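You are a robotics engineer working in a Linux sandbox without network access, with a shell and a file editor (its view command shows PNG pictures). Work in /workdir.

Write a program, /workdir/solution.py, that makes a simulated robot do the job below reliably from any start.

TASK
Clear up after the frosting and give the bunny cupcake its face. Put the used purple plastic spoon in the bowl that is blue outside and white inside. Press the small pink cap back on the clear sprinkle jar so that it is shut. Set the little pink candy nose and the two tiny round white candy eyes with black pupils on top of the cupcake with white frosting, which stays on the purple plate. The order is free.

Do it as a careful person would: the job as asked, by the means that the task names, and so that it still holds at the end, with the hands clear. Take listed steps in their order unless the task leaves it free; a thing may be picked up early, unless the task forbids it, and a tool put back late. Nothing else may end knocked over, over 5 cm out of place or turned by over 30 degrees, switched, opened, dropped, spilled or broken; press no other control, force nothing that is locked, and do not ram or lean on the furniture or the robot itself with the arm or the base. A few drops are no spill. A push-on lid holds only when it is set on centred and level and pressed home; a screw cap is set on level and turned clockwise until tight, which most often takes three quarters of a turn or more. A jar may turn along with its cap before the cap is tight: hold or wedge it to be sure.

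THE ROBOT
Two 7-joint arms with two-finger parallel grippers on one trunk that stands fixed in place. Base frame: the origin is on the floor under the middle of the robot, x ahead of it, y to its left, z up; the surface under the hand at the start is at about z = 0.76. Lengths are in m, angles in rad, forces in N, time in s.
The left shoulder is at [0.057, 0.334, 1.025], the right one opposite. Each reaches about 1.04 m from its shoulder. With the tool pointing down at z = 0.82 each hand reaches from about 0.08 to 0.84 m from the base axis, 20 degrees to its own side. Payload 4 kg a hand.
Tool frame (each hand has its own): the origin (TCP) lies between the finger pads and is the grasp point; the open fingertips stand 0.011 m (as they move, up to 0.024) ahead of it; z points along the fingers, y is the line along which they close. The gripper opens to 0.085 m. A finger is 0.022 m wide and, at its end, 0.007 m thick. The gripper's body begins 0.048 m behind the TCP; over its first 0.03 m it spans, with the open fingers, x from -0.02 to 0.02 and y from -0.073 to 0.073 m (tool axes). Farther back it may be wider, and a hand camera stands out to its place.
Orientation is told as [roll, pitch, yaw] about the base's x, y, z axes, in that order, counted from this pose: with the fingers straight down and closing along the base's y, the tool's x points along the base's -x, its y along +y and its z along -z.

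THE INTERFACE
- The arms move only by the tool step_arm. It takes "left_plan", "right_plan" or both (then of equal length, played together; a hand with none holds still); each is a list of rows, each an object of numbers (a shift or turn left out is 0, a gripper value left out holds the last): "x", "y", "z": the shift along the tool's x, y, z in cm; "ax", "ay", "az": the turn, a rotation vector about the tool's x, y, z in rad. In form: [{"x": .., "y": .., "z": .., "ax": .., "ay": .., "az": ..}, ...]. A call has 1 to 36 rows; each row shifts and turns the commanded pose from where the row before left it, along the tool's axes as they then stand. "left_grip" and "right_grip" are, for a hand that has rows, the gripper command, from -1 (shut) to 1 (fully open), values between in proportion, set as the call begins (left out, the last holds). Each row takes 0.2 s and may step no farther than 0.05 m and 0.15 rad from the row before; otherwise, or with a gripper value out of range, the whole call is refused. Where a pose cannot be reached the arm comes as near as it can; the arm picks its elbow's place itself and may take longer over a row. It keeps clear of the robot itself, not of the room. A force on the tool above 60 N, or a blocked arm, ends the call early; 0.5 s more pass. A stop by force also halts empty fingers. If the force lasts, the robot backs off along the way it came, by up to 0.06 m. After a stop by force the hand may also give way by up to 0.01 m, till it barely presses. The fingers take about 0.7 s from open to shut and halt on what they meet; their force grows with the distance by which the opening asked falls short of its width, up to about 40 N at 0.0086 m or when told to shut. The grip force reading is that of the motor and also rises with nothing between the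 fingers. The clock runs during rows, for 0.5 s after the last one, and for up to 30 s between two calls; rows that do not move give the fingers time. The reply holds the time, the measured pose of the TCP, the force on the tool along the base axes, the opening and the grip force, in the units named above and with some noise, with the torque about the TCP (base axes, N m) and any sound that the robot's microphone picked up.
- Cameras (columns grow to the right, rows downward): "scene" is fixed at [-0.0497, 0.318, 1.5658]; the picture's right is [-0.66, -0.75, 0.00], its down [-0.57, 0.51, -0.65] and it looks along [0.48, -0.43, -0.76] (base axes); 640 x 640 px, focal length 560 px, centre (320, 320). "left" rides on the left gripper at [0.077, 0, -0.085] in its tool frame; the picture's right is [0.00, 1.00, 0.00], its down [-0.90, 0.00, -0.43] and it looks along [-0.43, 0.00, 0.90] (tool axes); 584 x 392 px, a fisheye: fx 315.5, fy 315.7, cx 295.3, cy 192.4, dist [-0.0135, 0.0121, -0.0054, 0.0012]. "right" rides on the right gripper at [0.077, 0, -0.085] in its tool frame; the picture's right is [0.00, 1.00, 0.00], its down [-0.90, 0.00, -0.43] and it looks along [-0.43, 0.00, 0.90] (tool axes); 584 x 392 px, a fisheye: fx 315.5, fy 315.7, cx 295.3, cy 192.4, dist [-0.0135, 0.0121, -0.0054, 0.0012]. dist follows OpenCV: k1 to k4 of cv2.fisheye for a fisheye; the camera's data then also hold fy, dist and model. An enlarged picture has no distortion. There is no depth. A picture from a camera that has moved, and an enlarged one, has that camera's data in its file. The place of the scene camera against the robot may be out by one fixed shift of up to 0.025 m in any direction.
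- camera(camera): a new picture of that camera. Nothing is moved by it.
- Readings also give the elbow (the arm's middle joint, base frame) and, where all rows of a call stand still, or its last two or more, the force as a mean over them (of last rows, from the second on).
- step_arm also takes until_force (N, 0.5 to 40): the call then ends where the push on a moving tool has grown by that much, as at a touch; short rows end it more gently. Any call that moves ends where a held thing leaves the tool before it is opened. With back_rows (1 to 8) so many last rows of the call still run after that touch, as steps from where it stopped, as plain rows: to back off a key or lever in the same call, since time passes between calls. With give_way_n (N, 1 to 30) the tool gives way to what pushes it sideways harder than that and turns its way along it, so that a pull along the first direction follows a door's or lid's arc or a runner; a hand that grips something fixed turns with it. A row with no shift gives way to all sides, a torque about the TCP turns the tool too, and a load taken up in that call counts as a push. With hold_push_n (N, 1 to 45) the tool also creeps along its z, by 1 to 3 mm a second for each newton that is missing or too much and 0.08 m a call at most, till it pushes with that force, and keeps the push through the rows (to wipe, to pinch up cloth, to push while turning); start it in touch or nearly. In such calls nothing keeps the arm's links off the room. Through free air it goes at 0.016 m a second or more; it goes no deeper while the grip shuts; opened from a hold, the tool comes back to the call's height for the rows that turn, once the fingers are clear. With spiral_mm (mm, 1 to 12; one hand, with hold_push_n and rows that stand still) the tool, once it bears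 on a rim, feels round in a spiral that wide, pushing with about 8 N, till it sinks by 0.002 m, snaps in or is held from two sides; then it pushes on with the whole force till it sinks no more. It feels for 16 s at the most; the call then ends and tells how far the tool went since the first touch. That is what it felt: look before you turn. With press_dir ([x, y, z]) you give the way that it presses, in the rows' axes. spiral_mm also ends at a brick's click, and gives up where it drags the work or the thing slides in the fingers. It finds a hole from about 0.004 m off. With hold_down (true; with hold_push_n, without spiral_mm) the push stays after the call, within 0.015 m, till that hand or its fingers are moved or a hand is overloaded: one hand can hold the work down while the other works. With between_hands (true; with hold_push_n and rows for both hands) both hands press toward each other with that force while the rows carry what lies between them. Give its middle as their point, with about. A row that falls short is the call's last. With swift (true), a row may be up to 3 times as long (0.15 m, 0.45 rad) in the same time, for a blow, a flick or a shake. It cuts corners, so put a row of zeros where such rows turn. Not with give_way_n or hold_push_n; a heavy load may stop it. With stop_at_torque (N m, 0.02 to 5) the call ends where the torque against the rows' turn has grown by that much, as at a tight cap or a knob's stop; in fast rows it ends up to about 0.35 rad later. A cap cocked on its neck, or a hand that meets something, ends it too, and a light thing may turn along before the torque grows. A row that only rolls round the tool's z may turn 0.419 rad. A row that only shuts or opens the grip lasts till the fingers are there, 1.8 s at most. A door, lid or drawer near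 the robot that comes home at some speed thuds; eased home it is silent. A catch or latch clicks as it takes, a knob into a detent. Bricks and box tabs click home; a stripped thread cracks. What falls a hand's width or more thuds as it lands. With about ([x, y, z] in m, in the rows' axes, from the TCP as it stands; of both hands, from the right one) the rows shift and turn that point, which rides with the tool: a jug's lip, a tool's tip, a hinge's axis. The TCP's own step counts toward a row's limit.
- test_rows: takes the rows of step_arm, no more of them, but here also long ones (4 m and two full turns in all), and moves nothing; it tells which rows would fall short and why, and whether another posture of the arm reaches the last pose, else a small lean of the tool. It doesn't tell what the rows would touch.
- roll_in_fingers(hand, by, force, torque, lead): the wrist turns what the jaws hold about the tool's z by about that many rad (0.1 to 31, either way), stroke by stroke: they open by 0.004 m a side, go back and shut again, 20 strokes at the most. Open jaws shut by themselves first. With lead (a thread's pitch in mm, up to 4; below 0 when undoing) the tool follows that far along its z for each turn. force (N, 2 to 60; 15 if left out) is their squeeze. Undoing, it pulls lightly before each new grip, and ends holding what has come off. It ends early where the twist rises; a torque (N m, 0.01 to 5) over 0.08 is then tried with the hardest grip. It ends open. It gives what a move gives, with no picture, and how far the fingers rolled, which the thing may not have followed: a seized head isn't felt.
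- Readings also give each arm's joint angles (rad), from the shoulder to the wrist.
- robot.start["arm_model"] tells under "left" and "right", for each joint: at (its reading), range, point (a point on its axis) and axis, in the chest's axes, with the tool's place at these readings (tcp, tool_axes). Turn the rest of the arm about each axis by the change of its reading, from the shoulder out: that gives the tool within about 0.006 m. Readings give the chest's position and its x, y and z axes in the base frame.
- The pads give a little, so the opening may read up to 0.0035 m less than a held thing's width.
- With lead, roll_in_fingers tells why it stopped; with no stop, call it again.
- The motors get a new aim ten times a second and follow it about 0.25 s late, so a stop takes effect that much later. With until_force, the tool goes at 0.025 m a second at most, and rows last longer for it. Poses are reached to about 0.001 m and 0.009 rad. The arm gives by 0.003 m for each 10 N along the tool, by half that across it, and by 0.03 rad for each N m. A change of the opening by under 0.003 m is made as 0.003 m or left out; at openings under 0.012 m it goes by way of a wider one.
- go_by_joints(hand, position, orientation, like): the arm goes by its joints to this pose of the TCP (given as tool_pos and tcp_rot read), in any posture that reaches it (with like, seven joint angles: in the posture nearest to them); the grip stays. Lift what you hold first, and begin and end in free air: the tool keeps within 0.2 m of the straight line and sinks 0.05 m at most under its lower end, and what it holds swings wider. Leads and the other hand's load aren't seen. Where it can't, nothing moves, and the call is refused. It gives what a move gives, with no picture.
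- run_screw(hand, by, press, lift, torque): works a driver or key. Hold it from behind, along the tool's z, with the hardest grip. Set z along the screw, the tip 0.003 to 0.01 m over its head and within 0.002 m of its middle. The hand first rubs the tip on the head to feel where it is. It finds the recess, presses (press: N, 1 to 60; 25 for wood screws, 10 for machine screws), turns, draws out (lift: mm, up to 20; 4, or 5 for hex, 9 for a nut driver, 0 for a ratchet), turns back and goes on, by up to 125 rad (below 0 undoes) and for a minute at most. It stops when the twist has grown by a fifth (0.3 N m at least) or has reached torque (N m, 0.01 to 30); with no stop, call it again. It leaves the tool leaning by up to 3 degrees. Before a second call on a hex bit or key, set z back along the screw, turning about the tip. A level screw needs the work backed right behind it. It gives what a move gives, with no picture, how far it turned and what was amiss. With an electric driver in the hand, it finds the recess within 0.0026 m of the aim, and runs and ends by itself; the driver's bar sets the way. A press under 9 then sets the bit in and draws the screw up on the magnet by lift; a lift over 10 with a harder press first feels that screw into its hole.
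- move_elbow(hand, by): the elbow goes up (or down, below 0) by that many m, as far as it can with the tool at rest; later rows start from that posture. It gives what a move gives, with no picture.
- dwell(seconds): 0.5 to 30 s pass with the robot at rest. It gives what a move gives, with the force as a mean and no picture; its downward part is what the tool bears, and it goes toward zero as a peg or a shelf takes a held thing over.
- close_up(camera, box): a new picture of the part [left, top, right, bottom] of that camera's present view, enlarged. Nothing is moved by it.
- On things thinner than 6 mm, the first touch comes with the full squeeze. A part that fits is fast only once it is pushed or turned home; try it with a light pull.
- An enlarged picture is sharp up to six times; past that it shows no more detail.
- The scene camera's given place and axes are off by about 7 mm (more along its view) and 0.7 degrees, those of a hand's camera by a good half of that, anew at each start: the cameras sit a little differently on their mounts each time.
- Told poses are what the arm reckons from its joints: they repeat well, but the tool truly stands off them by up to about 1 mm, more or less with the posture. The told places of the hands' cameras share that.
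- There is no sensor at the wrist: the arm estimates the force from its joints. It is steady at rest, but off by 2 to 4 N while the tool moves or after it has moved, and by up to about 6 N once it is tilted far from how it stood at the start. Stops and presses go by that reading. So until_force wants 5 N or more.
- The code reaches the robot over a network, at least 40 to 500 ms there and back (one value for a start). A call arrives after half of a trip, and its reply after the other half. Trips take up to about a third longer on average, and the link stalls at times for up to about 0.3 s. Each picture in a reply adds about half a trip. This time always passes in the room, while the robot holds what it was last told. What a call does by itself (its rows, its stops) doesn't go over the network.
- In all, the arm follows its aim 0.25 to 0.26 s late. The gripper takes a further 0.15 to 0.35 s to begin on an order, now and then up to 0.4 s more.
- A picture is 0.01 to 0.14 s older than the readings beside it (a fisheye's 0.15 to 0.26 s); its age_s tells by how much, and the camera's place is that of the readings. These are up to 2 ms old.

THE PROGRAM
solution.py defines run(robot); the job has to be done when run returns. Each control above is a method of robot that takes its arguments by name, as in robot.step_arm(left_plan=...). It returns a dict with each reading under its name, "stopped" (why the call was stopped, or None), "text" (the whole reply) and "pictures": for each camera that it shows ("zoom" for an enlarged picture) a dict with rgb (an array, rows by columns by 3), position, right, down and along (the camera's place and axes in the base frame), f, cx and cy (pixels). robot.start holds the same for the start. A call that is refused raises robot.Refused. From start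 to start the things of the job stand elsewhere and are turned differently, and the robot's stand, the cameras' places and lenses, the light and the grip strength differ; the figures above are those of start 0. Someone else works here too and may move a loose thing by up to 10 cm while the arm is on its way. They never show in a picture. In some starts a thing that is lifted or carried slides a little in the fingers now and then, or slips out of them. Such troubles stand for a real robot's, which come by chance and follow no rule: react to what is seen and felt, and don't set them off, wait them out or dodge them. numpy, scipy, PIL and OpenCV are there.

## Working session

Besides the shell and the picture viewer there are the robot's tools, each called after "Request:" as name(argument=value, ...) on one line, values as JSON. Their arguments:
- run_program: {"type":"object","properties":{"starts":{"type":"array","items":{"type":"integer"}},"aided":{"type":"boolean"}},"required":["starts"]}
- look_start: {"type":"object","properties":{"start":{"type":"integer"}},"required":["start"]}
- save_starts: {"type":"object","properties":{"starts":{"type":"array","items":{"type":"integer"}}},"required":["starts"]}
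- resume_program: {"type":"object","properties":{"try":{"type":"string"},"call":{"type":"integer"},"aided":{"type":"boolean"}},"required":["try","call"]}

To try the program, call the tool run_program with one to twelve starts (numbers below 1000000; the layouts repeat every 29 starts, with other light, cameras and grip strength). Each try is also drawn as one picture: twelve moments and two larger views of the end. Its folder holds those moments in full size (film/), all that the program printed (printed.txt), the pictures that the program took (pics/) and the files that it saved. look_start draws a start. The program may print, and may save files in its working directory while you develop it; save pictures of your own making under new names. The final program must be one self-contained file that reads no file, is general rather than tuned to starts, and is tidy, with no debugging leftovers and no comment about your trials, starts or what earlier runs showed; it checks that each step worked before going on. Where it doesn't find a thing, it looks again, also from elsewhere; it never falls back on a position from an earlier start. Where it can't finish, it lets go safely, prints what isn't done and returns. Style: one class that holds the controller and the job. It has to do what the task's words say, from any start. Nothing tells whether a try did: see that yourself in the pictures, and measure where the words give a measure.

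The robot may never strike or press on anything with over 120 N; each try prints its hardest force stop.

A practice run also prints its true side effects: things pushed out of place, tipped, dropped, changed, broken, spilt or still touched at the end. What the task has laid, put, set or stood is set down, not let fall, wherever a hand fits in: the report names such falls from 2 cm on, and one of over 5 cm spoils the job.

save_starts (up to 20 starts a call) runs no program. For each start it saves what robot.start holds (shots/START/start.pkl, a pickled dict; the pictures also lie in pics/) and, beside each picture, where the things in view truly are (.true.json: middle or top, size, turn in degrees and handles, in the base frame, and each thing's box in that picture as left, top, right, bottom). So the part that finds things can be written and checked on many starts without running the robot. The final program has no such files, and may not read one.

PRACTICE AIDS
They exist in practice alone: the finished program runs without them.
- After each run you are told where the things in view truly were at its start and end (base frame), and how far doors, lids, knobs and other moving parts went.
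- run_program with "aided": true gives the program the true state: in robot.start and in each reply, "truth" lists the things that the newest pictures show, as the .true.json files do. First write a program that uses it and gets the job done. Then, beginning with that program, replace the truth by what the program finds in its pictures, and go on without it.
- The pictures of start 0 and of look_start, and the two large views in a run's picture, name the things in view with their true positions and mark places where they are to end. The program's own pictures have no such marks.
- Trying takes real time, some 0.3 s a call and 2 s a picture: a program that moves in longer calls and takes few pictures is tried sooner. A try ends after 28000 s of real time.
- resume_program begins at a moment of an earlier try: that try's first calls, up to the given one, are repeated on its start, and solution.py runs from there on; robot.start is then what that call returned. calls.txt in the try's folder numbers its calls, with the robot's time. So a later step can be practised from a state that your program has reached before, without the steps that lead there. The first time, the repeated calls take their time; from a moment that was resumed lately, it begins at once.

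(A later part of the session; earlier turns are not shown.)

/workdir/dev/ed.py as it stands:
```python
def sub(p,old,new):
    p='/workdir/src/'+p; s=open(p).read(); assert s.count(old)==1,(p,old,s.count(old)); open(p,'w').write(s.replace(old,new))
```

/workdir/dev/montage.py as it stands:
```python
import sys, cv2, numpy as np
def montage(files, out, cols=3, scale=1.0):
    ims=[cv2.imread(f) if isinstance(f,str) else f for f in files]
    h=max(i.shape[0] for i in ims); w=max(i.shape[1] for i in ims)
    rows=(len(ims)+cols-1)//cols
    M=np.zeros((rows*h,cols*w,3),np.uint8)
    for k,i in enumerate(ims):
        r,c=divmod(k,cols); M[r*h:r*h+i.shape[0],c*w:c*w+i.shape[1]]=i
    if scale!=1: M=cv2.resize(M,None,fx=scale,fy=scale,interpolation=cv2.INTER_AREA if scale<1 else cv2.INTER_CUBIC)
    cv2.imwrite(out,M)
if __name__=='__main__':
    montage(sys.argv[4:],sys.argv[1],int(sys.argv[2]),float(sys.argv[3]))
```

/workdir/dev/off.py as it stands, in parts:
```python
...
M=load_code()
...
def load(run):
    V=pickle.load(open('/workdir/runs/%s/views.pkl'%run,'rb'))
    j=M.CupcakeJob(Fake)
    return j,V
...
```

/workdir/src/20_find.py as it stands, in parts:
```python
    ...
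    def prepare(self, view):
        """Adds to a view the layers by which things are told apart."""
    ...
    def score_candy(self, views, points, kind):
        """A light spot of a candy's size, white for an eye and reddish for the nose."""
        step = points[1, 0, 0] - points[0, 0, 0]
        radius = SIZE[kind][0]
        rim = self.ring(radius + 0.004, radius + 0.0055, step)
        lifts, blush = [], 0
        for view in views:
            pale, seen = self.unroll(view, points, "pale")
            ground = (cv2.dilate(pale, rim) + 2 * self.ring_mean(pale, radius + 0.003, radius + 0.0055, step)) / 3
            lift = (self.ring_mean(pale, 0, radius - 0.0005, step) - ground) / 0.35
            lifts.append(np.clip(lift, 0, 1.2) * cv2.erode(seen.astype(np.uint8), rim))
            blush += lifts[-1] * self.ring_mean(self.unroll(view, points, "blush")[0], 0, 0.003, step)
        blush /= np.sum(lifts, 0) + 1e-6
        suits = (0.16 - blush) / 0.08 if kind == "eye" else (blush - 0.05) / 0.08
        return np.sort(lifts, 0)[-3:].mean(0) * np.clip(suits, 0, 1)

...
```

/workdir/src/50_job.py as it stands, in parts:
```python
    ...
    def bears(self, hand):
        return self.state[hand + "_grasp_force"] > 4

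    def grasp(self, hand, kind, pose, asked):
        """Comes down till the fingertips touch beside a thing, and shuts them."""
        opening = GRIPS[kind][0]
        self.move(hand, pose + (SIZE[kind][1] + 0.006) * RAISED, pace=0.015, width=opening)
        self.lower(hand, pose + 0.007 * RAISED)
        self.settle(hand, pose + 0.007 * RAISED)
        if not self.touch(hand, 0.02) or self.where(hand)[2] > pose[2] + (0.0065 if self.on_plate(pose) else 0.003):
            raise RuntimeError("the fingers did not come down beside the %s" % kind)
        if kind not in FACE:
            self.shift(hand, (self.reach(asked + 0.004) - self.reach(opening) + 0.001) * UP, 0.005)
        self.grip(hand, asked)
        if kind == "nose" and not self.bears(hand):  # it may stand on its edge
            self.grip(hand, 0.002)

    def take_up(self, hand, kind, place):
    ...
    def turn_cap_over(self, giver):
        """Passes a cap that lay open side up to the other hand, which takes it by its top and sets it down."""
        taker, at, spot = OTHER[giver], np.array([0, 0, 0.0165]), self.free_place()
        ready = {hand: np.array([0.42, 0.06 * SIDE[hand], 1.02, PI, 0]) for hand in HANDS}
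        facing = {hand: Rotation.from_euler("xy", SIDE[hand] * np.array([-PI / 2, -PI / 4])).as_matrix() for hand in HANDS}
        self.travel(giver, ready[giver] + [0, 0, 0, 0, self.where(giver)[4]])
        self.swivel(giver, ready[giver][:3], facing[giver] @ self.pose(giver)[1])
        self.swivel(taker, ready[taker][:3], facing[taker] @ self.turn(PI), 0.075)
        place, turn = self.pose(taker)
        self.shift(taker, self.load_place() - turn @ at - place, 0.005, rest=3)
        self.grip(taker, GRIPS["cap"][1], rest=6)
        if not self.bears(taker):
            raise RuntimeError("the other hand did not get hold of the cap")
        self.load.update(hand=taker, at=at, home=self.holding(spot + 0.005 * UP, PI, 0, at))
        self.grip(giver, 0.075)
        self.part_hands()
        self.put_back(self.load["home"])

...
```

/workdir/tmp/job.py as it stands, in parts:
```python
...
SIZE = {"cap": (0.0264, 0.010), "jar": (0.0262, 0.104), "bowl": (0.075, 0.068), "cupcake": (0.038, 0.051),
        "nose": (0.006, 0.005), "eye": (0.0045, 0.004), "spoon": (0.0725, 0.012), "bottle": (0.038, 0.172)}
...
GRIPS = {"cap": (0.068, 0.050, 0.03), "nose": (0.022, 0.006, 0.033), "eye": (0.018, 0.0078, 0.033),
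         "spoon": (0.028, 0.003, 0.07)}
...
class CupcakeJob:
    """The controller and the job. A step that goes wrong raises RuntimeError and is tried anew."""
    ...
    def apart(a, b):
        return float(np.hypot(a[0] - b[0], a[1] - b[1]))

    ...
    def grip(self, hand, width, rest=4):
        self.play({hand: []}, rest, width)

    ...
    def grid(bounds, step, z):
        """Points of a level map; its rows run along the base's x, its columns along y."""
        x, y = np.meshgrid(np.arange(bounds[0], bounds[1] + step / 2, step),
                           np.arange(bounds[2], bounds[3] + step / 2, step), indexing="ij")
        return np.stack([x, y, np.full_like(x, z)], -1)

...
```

```bash
cd /workdir/dev; cat > t_surv.py <<'EOF'
from off import *
import os
out=[]
for run in [r for r in sorted(os.listdir('/workdir/runs')) if r[:3] in sys.argv[1].split(',')]:
  f='/workdir/runs/%s/views.pkl'%run
  if not os.path.exists(f): continue
  D=pickle.load(open(f,'rb'))
  if not isinstance(D,dict) or 'gain' not in D: continue
  j=M.CupcakeJob(Fake); j.mount,j.gain=D['mount'],D['gain']
  S=[j.prepare(dict(v)) for v in D['views'][:10]]
  T={}
  for v in S:
      for t in v['truth'] or []:
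          if 'candy' in t['name'] and ('eye' in t['name'] or 'nose' in t['name']):
              k='nose' if 'nose' in t['name'] else 'eye'
              if all(j.apart(t['centre'],o)>0.003 for o in T.get(k,[])): T.setdefault(k,[]).append(t['centre'])
  line=run
  for kind in ('nose','eye'):
      pts=j.grid(M.AREA,0.0012,M.TABLE+(0.003 if kind=='nose' else 0.002))
      sc=j.score_candy(S,pts,kind); s=sc.copy(); L=[]
      for _ in range(6):
          p=pts.reshape(-1,3)[np.argmax(s)]
          who='N' if any(j.apart(p,t)<0.008 for t in T.get('nose',[])) else 'E' if any(j.apart(p,t)<0.008 for t in T.get('eye',[])) else '-'
          if s.max()>0.4: L.append('%s%.2f'%(who,s.max()))
          s[np.linalg.norm(pts-p,axis=-1)<2*M.SIZE[kind][0]]=0
      line+=' | %s: %s'%(kind,' '.join(L))
  print(line,flush=True)
EOF
python3 - <<'EOF'
from ed import sub
sub('20_find.py','''        return np.sort(lifts, 0)[-3:].mean(0) * np.clip(suits, 0, 1)''','''        return np.sort(lifts, 0)[-3:].mean(0) * np.clip(suits, 0.6, 1)''')
EOF
time python3 t_surv.py 027,029,031
```

```text
027_start10 | nose: N1.19 E0.64 E0.57 -0.41 | eye: E1.20 E1.19 N0.72 -0.64 -0.44/workdir/tmp/job.py:537: RuntimeWarning: Mean of empty slice.
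  return np.sort(lifts, 0)[-3:].mean(0) * np.clip(suits, 0.6, 1)
numpy/_core/_methods.py:144: RuntimeWarning: invalid value encountered in scalar divide
  ret = ret.dtype.type(ret / rcount)
Traceback (most recent call last):
  File "/workdir/dev/t_surv.py", line 25, in <module>
    s[np.linalg.norm(pts-p,axis=-1)<2*M.SIZE[kind][0]]=0
    ~^^^^^^^^^^^^^^^^^^^^^^^^^^^^^^^^^^^^^^^^^^^^^^^^^
TypeError: 'numpy.float64' object does not support item assignment

real	0m4.140s
user	0m3.860s
sys	0m0.467s
```

```bash
cd /workdir/dev; sed -i 's/^  T={}$/  T={}\n  if len(S)<10: continue/' t_surv.py; time python3 t_surv.py 027,029,031
```

```text
027_start10 | nose: N1.19 E0.64 E0.57 -0.41 | eye: E1.20 E1.19 N0.72 -0.64 -0.44
027_start12 | nose: N1.00 E0.67 E0.57 -0.41 -0.41 | eye: E1.20 E1.14 N0.69 -0.53 -0.50 -0.49
027_start14 | nose: N1.18 E0.65 E0.48 -0.46 -0.45 -0.45 | eye: E1.20 E0.79 N0.72 -0.57 -0.55 -0.47
027_start15 | nose: N1.12 E0.70 E0.69 -0.46 | eye: E1.20 E1.20 N0.72 -0.59 -0.47
027_start16 | nose: N1.20 E0.70 -0.47 -0.47 E0.45 -0.42 | eye: E1.20 E1.09 N0.72 -0.62 -0.60 -0.57
027_start17 | nose: N1.20 E0.65 -0.46 E0.43 -0.41 -0.41 | eye: E1.20 E0.80 N0.72 -0.65 -0.63 -0.56
027_start18 | nose: N1.20 E0.72 E0.71 -0.52 -0.45 -0.44 | eye: E1.20 E1.20 N0.72 -0.67 -0.58 -0.53
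027_start5 | nose: N1.20 E0.72 E0.62 -0.40 | eye: E1.20 E1.11 N0.72 -0.63 -0.60 -0.58
027_start7 | nose: N1.06 E0.65 E0.63 -0.45 -0.45 -0.45 | eye: E1.20 E1.12 N0.70 -0.59 -0.56 -0.51
027_start9 | nose: N1.09 E0.66 E0.57 -0.41 -0.40 | eye: E1.20 E1.20 N0.72 -0.61 -0.55 -0.51
029_start58 | nose: N1.04 E0.77 E0.56 -0.47 -0.43 | eye: E1.20 E1.05 N0.70 -0.52 -0.49 -0.46
029_start59 | nose: N1.20 E0.69 -0.47 -0.46 -0.45 E0.44 | eye: E1.20 E0.80 N0.72 -0.70 -0.59 -0.59
029_start60 | nose: N0.99 E0.66 E0.64 -0.40 | eye: E1.20 E1.20 N0.68 -0.62 -0.53 -0.47
029_start61 | nose: N1.04 E0.69 E0.68 -0.42 -0.40 | eye: E1.20 E1.20 N0.67 -0.49 -0.45 -0.42
029_start62 | nose: N0.97 E0.63 E0.59 -0.44 -0.40 -0.40 | eye: E1.20 E1.19 N0.67 -0.62 -0.61 -0.50
029_start63 | nose: N1.20 E0.69 E0.67 -0.51 -0.46 -0.42 | eye: E1.20 E1.20 -0.73 N0.72 -0.64 -0.60
029_start64 | nose: N0.93 E0.66 E0.60 | eye: E1.20 E1.20 N0.64 -0.49
029_start65 | nose: N1.18 E0.64 E0.63 -0.44 -0.41 -0.40 | eye: E1.20 E1.12 N0.72 -0.64 -0.56 -0.51
029_start66 | nose: N1.20 E0.72 E0.58 -0.44 -0.42 | eye: E1.20 E1.17 N0.72 -0.58 -0.54 -0.53
029_start67 | nose: N1.15 E0.62 E0.60 -0.44 -0.44 | eye: E1.20 E1.19 N0.72 -0.56 -0.54 -0.53
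029_start68 | nose: N1.15 E0.67 -0.47 E0.45 -0.42 | eye: E1.20 E1.09 N0.72 -0.63 -0.57 -0.51
029_start69 | nose: N0.96 E0.72 E0.63 -0.46 -0.44 -0.42 | eye: E1.20 E1.20 N0.72 -0.67 -0.47 -0.46
031_start103 | nose: N1.20 E0.69 E0.48 -0.43 -0.41 -0.41 | eye: E1.20 E1.15 N0.72 -0.68 -0.61 -0.59
031_start1172 | nose: N1.20 E0.72 E0.65 -0.45 -0.41 | eye: E1.20 E1.20 N0.72 -0.60 -0.54 -0.53
031_start1178 | nose: N1.17 E0.70 E0.66 -0.47 -0.43 -0.41 | eye: E1.20 E1.20 N0.72 -0.58 -0.58 -0.50
031_start70 | nose: N1.20 E0.70 E0.58 -0.45 | eye: E1.20 E1.20 N0.72 -0.59 -0.58 -0.54
031_start71 | nose: N1.12 E0.72 E0.72 -0.48 -0.41 -0.40 | eye: E1.20 E1.20 N0.72 -0.72 -0.47 -0.46
031_start72 | nose: N1.20 E0.72 E0.72 -0.50 | eye: E1.20 E1.20 N0.72 -0.58 -0.56 -0.54
031_start73 | nose: N1.16 E0.71 E0.70 -0.43 -0.41 | eye: E1.20 E1.20 N0.72 -0.56 -0.40
031_start74 | nose: N1.20 E0.72 E0.50 -0.46 -0.45 -0.45 | eye: E1.20 E1.15 N0.72 -0.65 -0.64 -0.64
031_start75 | nose: N0.72 E0.62 -0.56 -0.47 E0.41 | eye: N1.20 E1.20 E0.80 -0.62 -0.59 -0.58
031_start76 | nose: N1.12 E0.69 E0.64 -0.43 -0.41 | eye: E1.20 E1.20 N0.72 -0.52 -0.49 -0.49
031_start91 | nose: N1.19 E0.69 E0.66 -0.46 -0.45 -0.44 | eye: E1.20 E1.20 N0.72 -0.72 -0.56 -0.55
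031_start99 | nose: N1.07 E0.70 E0.51 -0.41 | eye: E1.20 E1.05 N0.72 -0.57 -0.49 -0.48
real	1m57.531s
user	1m56.266s
sys	0m3.030s
```

```bash
cd /workdir/dev; cat seg.py; cat lg.sh; cat ../runs/031_start1172/printed.txt; grep -n -E "grasp|hook_cap|press_cap|!!|heard" ../runs/031_start1172/log.txt | cut -c1-170 | head -60
```

```text
import re,sys
# seg.py run start_pattern end_pattern [width] [which]
L=[re.sub(r"(left|right) joints allow a turn about the tool.s z of: \[[^]]*\]","",l).strip() for l in open('/workdir/runs/%s/log.txt'%sys.argv[1])]
on=False; n=-1; w=int(sys.argv[4]) if len(sys.argv)>4 else 140
which=[int(x) for x in sys.argv[5].split(',')] if len(sys.argv)>5 else None
prev=None
for l in L:
    if not on and re.search(sys.argv[2],l): on=True; n+=1; show=which is None or n in which; show and print('----',n)
    elif on and re.search(sys.argv[3],l): on=False; show and print(l[:w])
    if on and show and l!=prev and 'fit_edges' not in l: print(l.replace('the force on the tool changed by as much as was asked','TOUCH').replace(' (left hand)','').replace(' (right hand)','')[:w])
    prev=l
#!/bin/bash
# lg.sh run pattern
sed -e 's/\(left\|right\) joints allow a turn about the tool.s z of: \[[^]]*\]//g' -e 's/^ *//' /workdir/runs/$1/log.txt | grep -E "$2" | cut -c1-${3:-170}
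At the cap: the cap did not meet the jar
At the cap: the cap did not meet the jar
At the cap: the cap did not meet the jar
At the cap: the cap is not between the fingers
At the nose: the nose is not seen on the cupcake
At the nose: the nose was not found
At the eye: the eye stays on the table
At the nose: the nose was not found
At the nose: the nose was not found
At the nose: the nose was not found
73:    > grasp left cap [0.4305 0.1937 0.7788 1.3876 0.1300] 0.0500
96:    > hook_cap left 2.0208 0.1290
101:      !! RuntimeError the cap did not meet the jar
102:    !! RuntimeError the cap did not meet the jar
103:  !! RuntimeError the cap did not meet the jar
149:    > grasp left cap [0.4265 0.1942 0.7788 2.8846 0.1300] 0.0500
172:    > hook_cap left 3.1761 0.1270
186:    > hook_cap left 3.0461 0.1270
192:      !! RuntimeError the cap did not meet the jar
193:    !! RuntimeError the cap did not meet the jar
194:  !! RuntimeError the cap did not meet the jar
240:    > grasp left cap [0.4203 0.1958 0.7788 2.7863 0.1300] 0.0500
262:    > hook_cap left 2.6868 0.1340
267:      !! RuntimeError the cap did not meet the jar
268:    !! RuntimeError the cap did not meet the jar
269:  !! RuntimeError the cap did not meet the jar
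315:    > grasp left cap [0.4210 0.1967 0.7788 2.6851 0.1300] 0.0500
335:      !! RuntimeError the cap is not between the fingers
336:    !! RuntimeError the cap is not between the fingers
337:  !! RuntimeError the cap is not between the fingers
352:  > press_cap left 0.1300
370:    #159 l t351.7 n4 [0.7809 0.1656 0.8911] F [-3.5, -3.0, 1.3] w 0.0208 g0.0 heard: snap stopped in row 4 (left hand): the held thing left the tool; the commanded po
400:    > grasp right nose [0.5612 -0.0858 0.7842 3.1922 0.0000] 0.0060
431:  !! RuntimeError the nose is not seen on the cupcake
617:    !! RuntimeError the nose was not found
618:  !! RuntimeError the nose was not found
650:    > grasp right eye [0.4770 -0.1965 0.7842 4.2488 0.0000] 0.0078
662:    > grasp right eye [0.4770 -0.1965 0.7842 4.2488 0.0000] 0.0077
673:    > grasp right eye [0.4771 -0.1966 0.7842 4.2488 0.0000] 0.0076
684:    > grasp right eye [0.4771 -0.1969 0.7842 4.2488 0.0000] 0.0075
695:    !! RuntimeError the eye stays on the table
696:  !! RuntimeError the eye stays on the table
718:    > grasp right eye [0.4771 -0.1969 0.7842 3.6494 0.0000] 0.0078
866:    !! RuntimeError the nose was not found
867:  !! RuntimeError the nose was not found
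933:    !! RuntimeError the nose was not found
934:  !! RuntimeError the nose was not found
999:    !! RuntimeError the nose was not found
1000:  !! RuntimeError the nose was not found
1018:    > grasp left eye [0.4826 0.0315 0.7842 2.5257 0.0000] 0.0078
1031:    > grasp left eye [0.4826 0.0315 0.7842 2.5257 0.0000] 0.0077
1090:    > grasp right spoon [0.4386 -0.4331 0.7837 2.6305 0.0000] 0.0030
```

```bash
cd /workdir/dev; sed -n 66,125p ../runs/031_start1172/log.txt | sed -e 's/\(left\|right\) joints allow a turn about the tool.s z of: \[[^]]*\]//g' -e 's/^ *//' | grep -v fit_edges | cut -c1-170; echo ...; sed -n 310,375p ../runs/031_start1172/log.txt | sed -e 's/\(left\|right\) joints allow a turn about the tool.s z of: \[[^]]*\]//g' -e 's/^ *//' | grep -v fit_edges | cut -c1-190
```

```text
#30 l t61.2 n7 [0.4307 0.1943 0.8095] F [-2.2, -2.3, -1.3] w 0.0680 g0.0
> measure left cap [0.4294 0.1912 0.7650]
#31 VIEW 17
< measure_cap [0.4293 0.1915 0.7650] ERR[cap] mm [-0.7  1.5] z 0.765 tilt 0 cpu0.1
< measure [0.4293 0.1915 0.7650] ERR[cap] mm [-0.7  1.5] z 0.765 tilt 0 cpu0.3
> grasp left cap [0.4305 0.1937 0.7788 1.3876 0.1300] 0.0500
#32 l t63.3 n4 [0.4309 0.1926 0.7946] F [-0.5, -2.5, 0.1] w 0.0680 g0.0
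#33 l t65.0 n5 [0.4302 0.1942 0.7854] F [-0.1, -1.7, -1.3] w 0.0680 g0.0
#34 l t67.7 n20 [0.4309 0.1940 0.7781] F [1.0, -3.0, 0.4] w 0.0680 g0.6 stopped in row 10 (left hand): the force on the tool changed by as much as was asked; the commande
#35 l t68.6 n1 [0.4305 0.1940 0.7822] F [0.6, -4.3, -1.9] w 0.0680 g0.0
#36 l t74.9 n4 [0.4307 0.1940 0.7823] F [0.8, -4.1, -1.6] w 0.0527 g4.8
#37 l t76.8 n6 [0.4302 0.1939 0.7957] F [-1.9, -2.6, -0.7] w 0.0527 g5.5
> check_load
#38 VIEW 18
< measure_cap [0.4286 0.1909 0.7784] ERR[cap] mm [-0.4  0.9] z 0.778 tilt 0 cpu0.1
> set_cap left
< best_pose [0.7649 0.1725 0.9033 2.0208 0.1290] cpu0.1
#39 l t83.1 n23 [0.7650 0.1741 0.9076] F [-1.1, -2.0, -0.7] w 0.0527 g5.2
#40 l t84.6 n4 [0.7648 0.1726 0.9031] F [-0.3, -3.5, -1.4] w 0.0527 g5.5
#41 VIEW 19
< measure_jar [0.7650 0.1688 0.8640] ERR[jar] mm [-1.   0.8] z 0.812 tilt 0 cpu0.1
> check_load
< measure_cap [0.7652 0.1694 0.8858] ERR[cap] mm [-0.8  0.4] z 0.886 tilt 1 cpu0.1
> hook_cap left 2.0208 0.1290
#42 l t87.2 n6 [0.7609 0.1805 0.8939] F [1.0, -5.8, -1.1] w 0.0527 g5.4
#43 l t89.6 n8 [0.7597 0.1804 0.8879] F [-1.5, -4.4, -2.3] w 0.0527 g5.2
#44 l t91.7 n7 [0.7626 0.1764 0.8865] F [-1.9, -3.3, -1.4] w 0.0527 g5.0
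#45 l t97.0 n23 [0.7657 0.1692 0.8679] F [-1.3, -2.5, 0.7] w 0.0517 g3.0
!! RuntimeError the cap did not meet the jar
!! RuntimeError the cap did not meet the jar
!! RuntimeError the cap did not meet the jar
> recover
> put_back [0.4307 0.1940 0.7823 1.3874 0.1290]
#46 l t103.3 n27 [0.4304 0.1941 0.8390] F [-1.5, -3.6, -1.2] w 0.0517 g3.0
#47 l t106.8 n14 [0.4309 0.1932 0.7881] F [0.4, -1.7, -0.6] w 0.0517 g2.6
#48 l t109.0 n7 [0.4310 0.1934 0.7819] F [1.0, -1.9, 1.2] w 0.0517 g2.6
> lose
> let_go left 0.0680 0.0200
#49 l t110.9 n4 [0.4310 0.1935 0.7809] F [0.8, -2.6, -1.2] w 0.0685 g0.2
#50 l t112.8 n6 [0.4306 0.1931 0.8012] F [0.1, -3.6, -2.3] w 0.0685 g0.0
> let_go left 0.0765 0.1038
#51 l t114.8 n4 [0.4305 0.1931 0.8012] F [0.0, -3.5, -2.5] w 0.0764 g0.0
#52 l t118.3 n14 [0.4303 0.1924 0.9040] F [-1.4, -2.9, -2.3] w 0.0764 g0.1
> shut_jar
> find jar
> peer left jar [0.7650 0.1688 0.8640] 1.2000
#53 l t122.8 n18 [0.7256 0.1641 0.9555] F [-1.2, -2.2, -1.0] w 0.0853 g0.0
#54 VIEW 20
> measure left jar [0.7650 0.1688 0.8640]
#55 VIEW 21
< measure_jar [0.7655 0.1682 0.8640] ERR[jar] mm [-0.5  1.2] z 0.812 tilt 0 cpu0.3
< measure [0.7655 0.1682 0.8640] ERR[jar] mm [-0.5  1.2] z 0.812 tilt 0 cpu0.4
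...
#131 VIEW 42
< measure_cap [0.4229 0.1950 0.7650] ERR[cap] mm [-1.1 -0. ] z 0.765 tilt 0 cpu0.1
< measure [0.4229 0.1950 0.7650] ERR[cap] mm [-1.1 -0. ] z 0.765 tilt 0 cpu0.2
> grasp left cap [0.4210 0.1967 0.7788 2.6851 0.1300] 0.0500
#132 l t300.9 n4 [0.4211 0.1968 0.7947] F [-2.0, -2.1, -2.4] w 0.0680 g0.1
#133 l t302.6 n5 [0.4207 0.1966 0.7859] F [-1.7, -3.6, 0.1] w 0.0680 g0.1
#134 l t305.7 n20 [0.4211 0.1965 0.7779] F [0.4, -3.3, -0.4] w 0.0680 g0.2 stopped in row 12 (left hand): the force on the tool changed by as much as was asked; the commanded pose now l
#135 l t306.7 n1 [0.4211 0.1964 0.7822] F [-0.1, -3.8, -1.5] w 0.0680 g0.1
#136 l t308.6 n4 [0.4211 0.1964 0.7822] F [-0.2, -3.7, -1.2] w 0.0531 g5.9
#137 l t310.6 n6 [0.4214 0.1966 0.7956] F [-1.2, -3.4, -2.1] w 0.0531 g6.1
> check_load
#138 VIEW 43
< measure_cap [0.4231 0.1948 0.7784] ERR[cap] mm [-0.9 -0.2] z 0.779 tilt 0 cpu0.1
> set_cap left
< best_pose [0.7697 0.1679 0.9032 2.7159 0.1360] cpu0.1
#139 l t316.8 n24 [0.7701 0.1677 0.9049] F [0.8, -3.1, -1.5] w 0.0517 g3.8
#140 VIEW 44
< measure_jar [0.7715 0.1655 0.8640] ERR[jar] mm [-0.5 -0.5] z 0.812 tilt 0 cpu0.1
> check_load
> lose
!! RuntimeError the cap is not between the fingers
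!! RuntimeError the cap is not between the fingers
!! RuntimeError the cap is not between the fingers
> recover
> shut_jar
> find jar
> peer left jar [0.7715 0.1655 0.8640] 0.0000
#141 l t321.9 n19 [0.7256 0.1616 0.9552] F [0.1, -1.8, -0.3] w 0.0853 g0.1
#142 VIEW 45
> measure left jar [0.7715 0.1655 0.8640]
#143 VIEW 46
< measure_jar [0.7719 0.1666 0.8640] ERR[jar] mm [-0.1  0.6] z 0.812 tilt 0 cpu0.2
< measure [0.7719 0.1666 0.8640] ERR[jar] mm [-0.1  0.6] z 0.812 tilt 0 cpu0.4
< best_pose [0.7706 0.1683 0.9029 2.2186 0.1300] cpu0.1
#144 VIEW 47
< amount 1.0000 cpu0.0
> press_cap left 0.1300
#145 VIEW 48
< measure_jar [0.7720 0.1666 0.8640] ERR[jar] mm [-0.   0.6] z 0.812 tilt 0 cpu0.1
< best_pose [0.7797 0.1655 0.9115 2.9159 0.1300] cpu0.1
#146 l t329.3 n21 [0.7794 0.1652 0.9115] F [-0.5, -4.3, -0.1] w 0.0199 g0.0
#147 l t330.8 n4 [0.7799 0.1655 0.9035] F [-1.9, -0.8, 0.2] w 0.0199 g0.0
#148 l t334.1 n24 [0.7795 0.1655 0.8994] F [-1.6, -2.3, 0.5] w 0.0199 g0.3 stopped in row 13 (left hand): the force on the tool changed by as much as was asked; the commanded pose now l
#149 l t335.6 n4 [0.7798 0.1654 0.8991] F [-2.1, -2.1, 2.5] w 0.0199 g0.9
#150 l t337.1 n4 [0.7800 0.1654 0.8989] F [-2.8, -2.6, 6.7] w 0.0199 g0.3
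#151 l t338.7 n4 [0.7795 0.1648 0.8988] F [-2.5, -2.4, 8.9] w 0.0199 g0.4
#152 l t340.2 n4 [0.7791 0.1642 0.8982] F [-3.4, -3.7, 11.9] w 0.0208 g1.4
#153 l t341.7 n4 [0.7794 0.1633 0.8977] F [-3.4, -5.3, 13.4] w 0.0212 g2.1
#154 l t343.3 n4 [0.7796 0.1638 0.8969] F [-4.0, -5.9, 16.0] w 0.0212 g2.0
#155 l t344.8 n4 [0.7797 0.1652 0.8957] F [-2.6, -4.5, 17.5] w 0.0216 g2.8
#156 l t346.4 n4 [0.7797 0.1652 0.8956] F [-3.4, -3.4, 20.7] w 0.0216 g2.9
#157 l t347.9 n4 [0.7798 0.1653 0.8956] F [-4.6, -3.1, 23.8] w 0.0216 g2.8
#158 l t349.4 n4 [0.7799 0.1654 0.8955] F [-4.0, -2.8, 26.8] w 0.0221 g3.0
#159 l t351.7 n4 [0.7809 0.1656 0.8911] F [-3.5, -3.0, 1.3] w 0.0208 g0.0 heard: snap stopped in row 4 (left hand): the held thing left the tool; the commanded pose is now the measured one
#160 l t353.8 n7 [0.7800 0.1656 0.9198] F [-0.4, -3.1, -1.7] w 0.0265 g0.0
> add_candy nose
> read_face right
> find cupcake right
> peer right cupcake [0.3541 -0.0761 0.8020] 0.0000
```

```bash
cd /workdir/dev; for r in ../runs/029_* ../runs/031_*; do echo -n "$(basename $r): "; grep -A9 -E "> grasp (left|right) cap" $r/log.txt | grep -E "^ *#" | sed -n 5,7p | grep -oE "w 0\.[0-9]+ g[0-9.]+" | tr '\n' ';'; echo; done
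```

```text
029_start58: w 0.0532 g17.5;w 0.0532 g17.2;
029_start59: w 0.0684 g0.0;w 0.0537 g17.6;w 0.0537 g17.1;
029_start60: w 0.0535 g18.7;w 0.0535 g18.9;
029_start61: w 0.0536 g19.2;w 0.0536 g18.3;
029_start62: w 0.0683 g0.0;w 0.0536 g18.1;w 0.0536 g18.6;
029_start63: w 0.0536 g18.6;w 0.0536 g18.6;
029_start64: w 0.0536 g17.6;w 0.0536 g17.0;
029_start65: w 0.0536 g17.5;w 0.0536 g17.7;
029_start66: w 0.0537 g16.8;w 0.0537 g17.2;
029_start67: w 0.0517 g17.6;w 0.0517 g17.0;
029_start68: w 0.0681 g0.0;w 0.0537 g19.8;w 0.0537 g20.3;
029_start69: w 0.0536 g18.0;w 0.0536 g18.1;
031_start103: w 0.0680 g0.2;w 0.0529 g18.1;w 0.0529 g18.2;
031_start1172: w 0.0527 g4.8;w 0.0527 g5.5;
031_start1178: w 0.0537 g17.3;w 0.0537 g17.5;
031_start70: w 0.0528 g17.9;w 0.0528 g17.3;
031_start71: w 0.0528 g18.4;w 0.0528 g18.2;
031_start72: w 0.0536 g17.1;w 0.0536 g16.8;
031_start73: w 0.0685 g0.0;w 0.0536 g20.6;w 0.0536 g20.4;
031_start74: w 0.0685 g0.3;w 0.0685 g0.1;w 0.0536 g20.3;
031_start75: w 0.0532 g18.3;w 0.0532 g19.3;
031_start76: w 0.0685 g0.0;w 0.0535 g17.6;w 0.0535 g17.5;
031_start91: w 0.0680 g0.7;w 0.0680 g0.1;w 0.0537 g17.7;
031_start99: w 0.0527 g17.0;w 0.0527 g16.8;
```

```bash
cd /workdir/dev; for r in ../runs/029_start6[0-3] ../runs/031_*; do for k in nose spoon; do echo -n "$(basename $r) $k: "; grep -A9 -E "> grasp (left|right) $k" $r/log.txt | grep -E "^ *#" | sed -n 4,7p | grep -oE "[lr] t[0-9.]+|w 0\.[0-9]+ g[0-9.]+" | tr '\n' ' '; echo; done; done; cat ../runs/031_start1172/calls.txt | sed -n 34,38p | cut -c1-400; ls ../runs/031_start1172
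```

```text
029_start60 nose: r t143.6 w 0.0227 g0.1 r t146.3 w 0.0227 g0.0 r t148.5 w 0.0115 g16.4 r t151.3 w 0.0115 g17.1 
029_start60 spoon: r t280.0 w 0.0280 g0.0 r t282.0 w 0.0147 g27.1 r t284.0 w 0.0147 g27.3 
029_start61 nose: r t153.4 w 0.0232 g0.1 r t156.6 w 0.0180 g0.1 r t158.9 w 0.0116 g29.7 r t161.8 w 0.0116 g28.9 
029_start61 spoon: r t298.3 w 0.0280 g0.0 r t300.6 w 0.0144 g34.9 r t302.6 w 0.0144 g35.1 
029_start62 nose: l t165.2 w 0.0228 g0.0 l t168.0 w 0.0120 g16.8 l t170.9 w 0.0120 g16.1 
029_start62 spoon: r t373.9 w 0.0283 g0.0 r t376.1 w 0.0147 g27.8 r t378.1 w 0.0147 g27.6 
029_start63 nose: l t125.0 w 0.0125 g26.3 l t127.6 w 0.0125 g26.4 l t131.7 w 0.0125 g26.0 
029_start63 spoon: r t234.7 w 0.0280 g0.0 r t236.5 w 0.0144 g38.7 r t238.2 w 0.0144 g38.9 
031_start103 nose: l t181.6 w 0.0124 g23.8 l t184.5 w 0.0124 g23.9 l t188.9 w 0.0124 g23.6 
031_start103 spoon: r t505.4 w 0.0284 g0.1 r t507.7 w 0.0148 g27.3 r t509.8 w 0.0148 g28.1 
031_start1172 nose: r t381.5 w 0.0204 g0.4 r t387.8 w 0.0120 g9.0 r t390.6 w 0.0120 g8.6 
031_start1172 spoon: r t1010.8 w 0.0283 g0.0 r t1013.1 w 0.0145 g21.9 r t1015.0 w 0.0145 g21.8 
031_start1178 nose: r t128.8 w 0.0112 g15.8 r t131.4 w 0.0112 g16.0 r t135.4 w 0.0112 g16.0 
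031_start1178 spoon: r t386.6 w 0.0279 g0.0 r t388.6 w 0.0143 g26.5 r t390.4 w 0.0143 g27.2 
031_start70 nose: r t143.4 w 0.0227 g0.5 r t145.8 w 0.0119 g15.6 r t148.4 w 0.0119 g15.4 
031_start70 spoon: r t381.2 w 0.0283 g0.1 r t383.2 w 0.0143 g26.6 r t384.9 w 0.0143 g26.8 
031_start71 nose: r t169.3 w 0.0120 g21.4 r t172.1 w 0.0120 g21.4 r t176.2 w 0.0120 g21.5 
031_start71 spoon: r t302.0 w 0.0285 g0.0 r t304.2 w 0.0144 g39.9 r t306.2 w 0.0144 g39.4 
031_start72 nose: l t195.9 w 0.0120 g18.3 l t198.6 w 0.0120 g17.9 l t202.2 w 0.0120 g18.3 
031_start72 spoon: r t314.6 w 0.0285 g0.0 r t317.2 w 0.0285 g0.2 r t318.0 w 0.0285 g0.0 r t320.0 w 0.0144 g36.2 
031_start73 nose: l t167.9 w 0.0111 g19.5 l t170.7 w 0.0111 g19.5 l t176.5 w 0.0111 g19.4 
031_start73 spoon: r t320.3 w 0.0283 g0.0 r t322.3 w 0.0147 g35.0 r t324.2 w 0.0147 g34.3 
031_start74 nose: l t150.7 w 0.0125 g20.6 l t153.4 w 0.0125 g20.0 l t157.6 w 0.0125 g19.9 
031_start74 spoon: r t437.5 w 0.0285 g0.0 r t438.3 w 0.0285 g0.1 r t440.3 w 0.0147 g35.0 r t442.1 w 0.0147 g34.8 
031_start75 nose: l t263.9 w 0.0205 g0.1 l t267.0 w 0.0205 g0.0 l t269.1 w 0.0108 g19.3 l t271.8 w 0.0108 g18.9 
031_start75 spoon: r t686.2 w 0.0284 g0.0 r t688.1 w 0.0143 g24.8 r t690.0 w 0.0143 g24.0 
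031_start76 nose: r t169.2 w 0.0112 g18.3 r t171.8 w 0.0112 g18.3 r t175.7 w 0.0112 g18.4 
031_start76 spoon: r t293.7 w 0.0285 g0.0 r t295.7 w 0.0145 g36.5 r t297.4 w 0.0145 g36.4 
031_start91 nose: l t188.5 w 0.0204 g0.1 l t191.1 w 0.0119 g16.8 l t194.0 w 0.0119 g17.0 
031_start91 spoon: r t352.6 w 0.0279 g0.1 r t354.9 w 0.0143 g26.4 r t357.1 w 0.0143 g27.2 
031_start99 nose: r t220.9 w 0.0124 g25.3 r t222.6 w 0.0047 g0.0 
031_start99 spoon: r t781.3 w 0.0276 g0.0 r t782.3 w 0.0276 g0.1 r t784.5 w 0.0143 g39.5 r t786.5 w 0.0143 g39.3 
34 67.7 s step_arm
35 68.6 s step_arm
36 74.9 s step_arm
37 76.8 s step_arm
38 77.0 s close_up
calls.txt
film
film.png
log.txt
pics
printed.txt
solution.py
views.pkl
```

```bash
cd /workdir/dev; python3 - <<'EOF'
from ed import sub
sub('50_job.py','''    def grasp(self, hand, kind, pose, asked):''','''    def squeeze(self, hand, width):
        """Shuts the fingers on a firm thing; further if the hold is weak, or the thing stands on its edge."""
        for less in (0, 0.004, 0.008):
            self.grip(hand, max(width - less, 0.002))
            if self.state[hand + "_grasp_force"] > 12:
                break

    def grasp(self, hand, kind, pose, asked):''')
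sub('50_job.py','''        self.grip(hand, asked)
        if kind == "nose" and not self.bears(hand):  # it may stand on its edge
            self.grip(hand, 0.002)
''','''        (self.grip if kind == "eye" else self.squeeze)(hand, asked)
''')
sub('50_job.py','''        self.grip(taker, GRIPS["cap"][1], rest=6)
''','''        self.squeeze(taker, GRIPS["cap"][1])
''')
EOF
python3 seg.py 031_start1172 "> pick right eye" "bring_over|recover" 130 | grep -v -E "candies|VIEW|best_pose|> measure"
```

```text
---- 0
> pick right eye [0.4774 -0.1962 0.7620]
#277 r t607.7 n12 [0.4766 -0.1963 0.8325] F [1.1, -1.0, -0.1] w 0.0168 g0.3
#278 r t609.8 n7 [0.4774 -0.1960 0.8176] F [0.3, 0.1, 0.8] w 0.0168 g0.0
< measure [0.4774 -0.1966 0.7620] ERR[eye] mm [ 0.4 -0.6] z 0.762 tilt 0 cpu0.1
> grasp right eye [0.4770 -0.1965 0.7842 4.2488 0.0000] 0.0078
#280 r t612.0 n5 [0.4765 -0.1962 0.7942] F [1.0, 0.0, -0.5] w 0.0168 g0.1
#281 r t613.5 n4 [0.4777 -0.1961 0.7910] F [1.6, -0.4, -0.3] w 0.0168 g0.1
#282 r t615.0 n4 [0.4768 -0.1970 0.7911] F [1.0, -0.1, -0.4] w 0.0168 g0.0
#283 r t617.9 n20 [0.4772 -0.1969 0.7841] F [0.9, 0.3, 0.0] w 0.0168 g0.1 stopped in row 11: TOUCH; the commanded pose now
#284 r t619.8 n4 [0.4774 -0.1969 0.7844] F [0.7, 0.0, 0.7] w 0.0080 g0.1
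#285 r t622.6 n10 [0.4770 -0.1965 0.8167] F [0.4, 0.8, -1.6] w 0.0080 g0.0
< measure [0.4774 -0.1967 0.7620] ERR[eye] mm [ 0.4 -0.7] z 0.762 tilt 0 cpu0.2
> lose
> grasp right eye [0.4770 -0.1965 0.7842 4.2488 0.0000] 0.0077
#287 r t624.8 n5 [0.4766 -0.1973 0.7948] F [0.8, -0.7, -0.5] w 0.0181 g0.0
#288 r t626.3 n4 [0.4769 -0.1960 0.7912] F [1.4, 0.0, -0.3] w 0.0181 g0.1
#289 r t629.1 n20 [0.4777 -0.1961 0.7842] F [0.9, -1.0, 1.4] w 0.0181 g0.3 stopped in row 10: TOUCH; the commanded pose now
#290 r t630.8 n4 [0.4777 -0.1961 0.7843] F [1.1, -1.0, 1.2] w 0.0080 g0.1
#291 r t633.5 n10 [0.4772 -0.1962 0.8170] F [0.6, -0.1, -0.6] w 0.0080 g0.0
< measure [0.4774 -0.1968 0.7620] ERR[eye] mm [ 0.4 -0.8] z 0.762 tilt 0 cpu0.2
> lose
> grasp right eye [0.4771 -0.1966 0.7842 4.2488 0.0000] 0.0076
#293 r t635.7 n5 [0.4767 -0.1964 0.7941] F [0.8, -0.3, -0.4] w 0.0181 g0.1
#294 r t637.3 n4 [0.4769 -0.1965 0.7917] F [0.7, -0.4, 1.4] w 0.0181 g0.1
#295 r t640.3 n20 [0.4771 -0.1967 0.7843] F [1.2, 1.3, 0.0] w 0.0181 g0.0 stopped in row 11: TOUCH; the commanded pose now
#296 r t642.0 n4 [0.4771 -0.1967 0.7844] F [1.2, 1.3, 0.3] w 0.0080 g0.0
#297 r t644.7 n10 [0.4775 -0.1967 0.8175] F [-0.4, -0.4, -1.4] w 0.0080 g0.1
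< measure [0.4775 -0.1970 0.7620] ERR[eye] mm [ 0.5 -1. ] z 0.762 tilt 0 cpu0.2
> lose
> grasp right eye [0.4771 -0.1969 0.7842 4.2488 0.0000] 0.0075
#299 r t646.9 n5 [0.4768 -0.1966 0.7937] F [0.6, 0.5, -0.5] w 0.0181 g0.0
#300 r t648.4 n4 [0.4772 -0.1965 0.7916] F [0.6, 0.2, -0.6] w 0.0181 g0.2
#301 r t651.4 n20 [0.4778 -0.1967 0.7840] F [0.0, 0.8, -0.4] w 0.0181 g0.1 stopped in row 11: TOUCH; the commanded pose now
#302 r t653.4 n4 [0.4778 -0.1967 0.7841] F [0.6, 0.4, -1.0] w 0.0084 g0.0
#303 r t656.1 n10 [0.4771 -0.1969 0.8168] F [2.0, -1.5, -0.9] w 0.0084 g0.0
< measure [0.4778 -0.1970 0.7620] ERR[eye] mm [-0.2 -1. ] z 0.762 tilt 0 cpu0.2
> lose
!! RuntimeError the eye stays on the table
> recover
---- 1
> pick right eye [0.4770 -0.1971 0.7620]
#310 r t669.8 n11 [0.4763 -0.1969 0.8320] F [0.8, -1.6, -0.3] w 0.0172 g0.1
#311 r t671.8 n6 [0.4770 -0.1967 0.8174] F [0.0, 0.0, 0.4] w 0.0172 g0.0
< measure [0.4773 -0.1973 0.7620] ERR[eye] mm [-0.7 -1.3] z 0.762 tilt 0 cpu0.2
> grasp right eye [0.4771 -0.1969 0.7842 3.6494 0.0000] 0.0078
#313 r t673.9 n5 [0.4769 -0.1963 0.7938] F [0.3, 0.0, -0.6] w 0.0172 g0.1
#314 r t675.5 n4 [0.4771 -0.1977 0.7919] F [0.9, -0.4, -1.1] w 0.0172 g0.2
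#315 r t677.2 n4 [0.4774 -0.1966 0.7910] F [0.8, -0.2, -0.6] w 0.0172 g0.0
#316 r t680.0 n20 [0.4773 -0.1965 0.7841] F [0.7, -0.4, 0.0] w 0.0176 g0.1 stopped in row 10: TOUCH; the commanded pose now
#317 r t682.0 n4 [0.4774 -0.1965 0.7844] F [1.1, -0.5, 0.4] w 0.0080 g1.6
#318 r t684.7 n10 [0.4775 -0.1968 0.8170] F [0.9, -0.2, -1.0] w 0.0080 g2.1
< measure None  cpu0.2
> check_load
> bring_over right cupcake 0.0180
```

```bash
cd /workdir/dev; for s in 70 72 1178; do echo == $s; cat ../runs/031_start$s/printed.txt; done; python3 seg.py 031_start72 "> pick left cap|> pick right cap" "recover|press_cap" 150 0 | grep -v -E "candies|best_pose|> measure"
```

```text
== 70
At the eye: the eye is not seen on the cupcake
== 72
At the cap: the cap does not sit right in the fingers
At the nose: the nose is not seen on the cupcake
== 1178
At the nose: the nose is not seen on the cupcake
At the eye: the eye is not seen on the cupcake
At the eye: the eye has been moved
At the eye: the eye has been moved
---- 0
> pick left cap [0.4303 0.2409 0.7650]
#31 l t62.4 n8 [0.4303 0.2407 0.8378] F [0.8, 1.7, -0.2] w 0.0685 g0.0
#32 l t65.0 n10 [0.4306 0.2410 0.8075] F [0.4, 2.2, -0.5] w 0.0685 g0.0
#33 VIEW 17
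< measure_cap [0.4303 0.2411 0.7650] ERR[cap] mm [0.3 1.1] z 0.765 tilt 0 cpu0.1
< measure [0.4303 0.2411 0.7650] ERR[cap] mm [0.3 1.1] z 0.765 tilt 0 cpu0.3
> grasp left cap [0.4309 0.2411 0.7775 1.6105 0.0000] 0.0500
#34 l t66.8 n4 [0.4317 0.2410 0.7934] F [0.2, 2.3, -1.0] w 0.0685 g0.0
#35 l t68.4 n5 [0.4305 0.2410 0.7844] F [0.4, 2.0, -0.8] w 0.0685 g0.2
#36 l t71.3 n20 [0.4306 0.2408 0.7769] F [1.5, 1.5, -0.6] w 0.0685 g0.2 stopped in row 11: TOUCH; the commanded pose now l
#37 l t72.1 n1 [0.4305 0.2409 0.7802] F [1.5, 1.1, -1.5] w 0.0685 g0.1
#38 l t74.1 n4 [0.4306 0.2409 0.7806] F [1.7, 1.3, -1.1] w 0.0536 g17.1
#39 l t75.9 n6 [0.4305 0.2414 0.7948] F [1.2, 2.2, -0.6] w 0.0536 g16.8
> check_load
#40 VIEW 18
< measure_cap [0.4295 0.2419 0.7792] ERR[cap] mm [0.5 0.9] z 0.779 tilt 0 cpu0.1
> set_cap left
#41 l t81.5 n22 [0.5119 0.3876 0.9041] F [-0.2, 1.5, -1.6] w 0.0536 g16.7
#42 l t83.0 n4 [0.5123 0.3880 0.9016] F [0.8, 1.2, -1.4] w 0.0536 g17.3
#43 VIEW 19
< measure_jar [0.5114 0.3884 0.8640] ERR[jar] mm [0.4 1.4] z 0.812 tilt 0 cpu0.1
> check_load
< measure_cap [0.5116 0.3882 0.8860] ERR[cap] mm [0.6 2.2] z 0.886 tilt 0 cpu0.1
> hook_cap left 1.6762 0.0020
#44 l t85.3 n6 [0.5128 0.3792 0.8929] F [0.9, 1.6, 0.5] w 0.0536 g17.2
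#45 l t87.5 n8 [0.5129 0.3786 0.8868] F [-2.4, 0.3, 1.0] w 0.0536 g16.4
#46 l t89.5 n7 [0.5127 0.3832 0.8869] F [-2.4, 1.1, 0.3] w 0.0536 g16.6
#47 l t92.5 n24 [0.5117 0.3915 0.8841] F [0.4, 0.7, -0.6] w 0.0536 g17.1 stopped in row 12: TOUCH; the commanded pose now l
#48 l t93.7 n3 [0.5120 0.3925 0.8921] F [-0.6, 0.9, 0.1] w 0.0536 g17.0
#49 l t95.5 n6 [0.5119 0.3878 0.9019] F [0.2, 1.2, 0.2] w 0.0536 g17.4
#50 VIEW 20
< measure_jar [0.5113 0.3901 0.8640] ERR[jar] mm [0.3 1.1] z 0.812 tilt 0 cpu0.1
> check_load
< measure_cap None  cpu0.1
!! RuntimeError the cap does not sit right in the fingers
> recover
```

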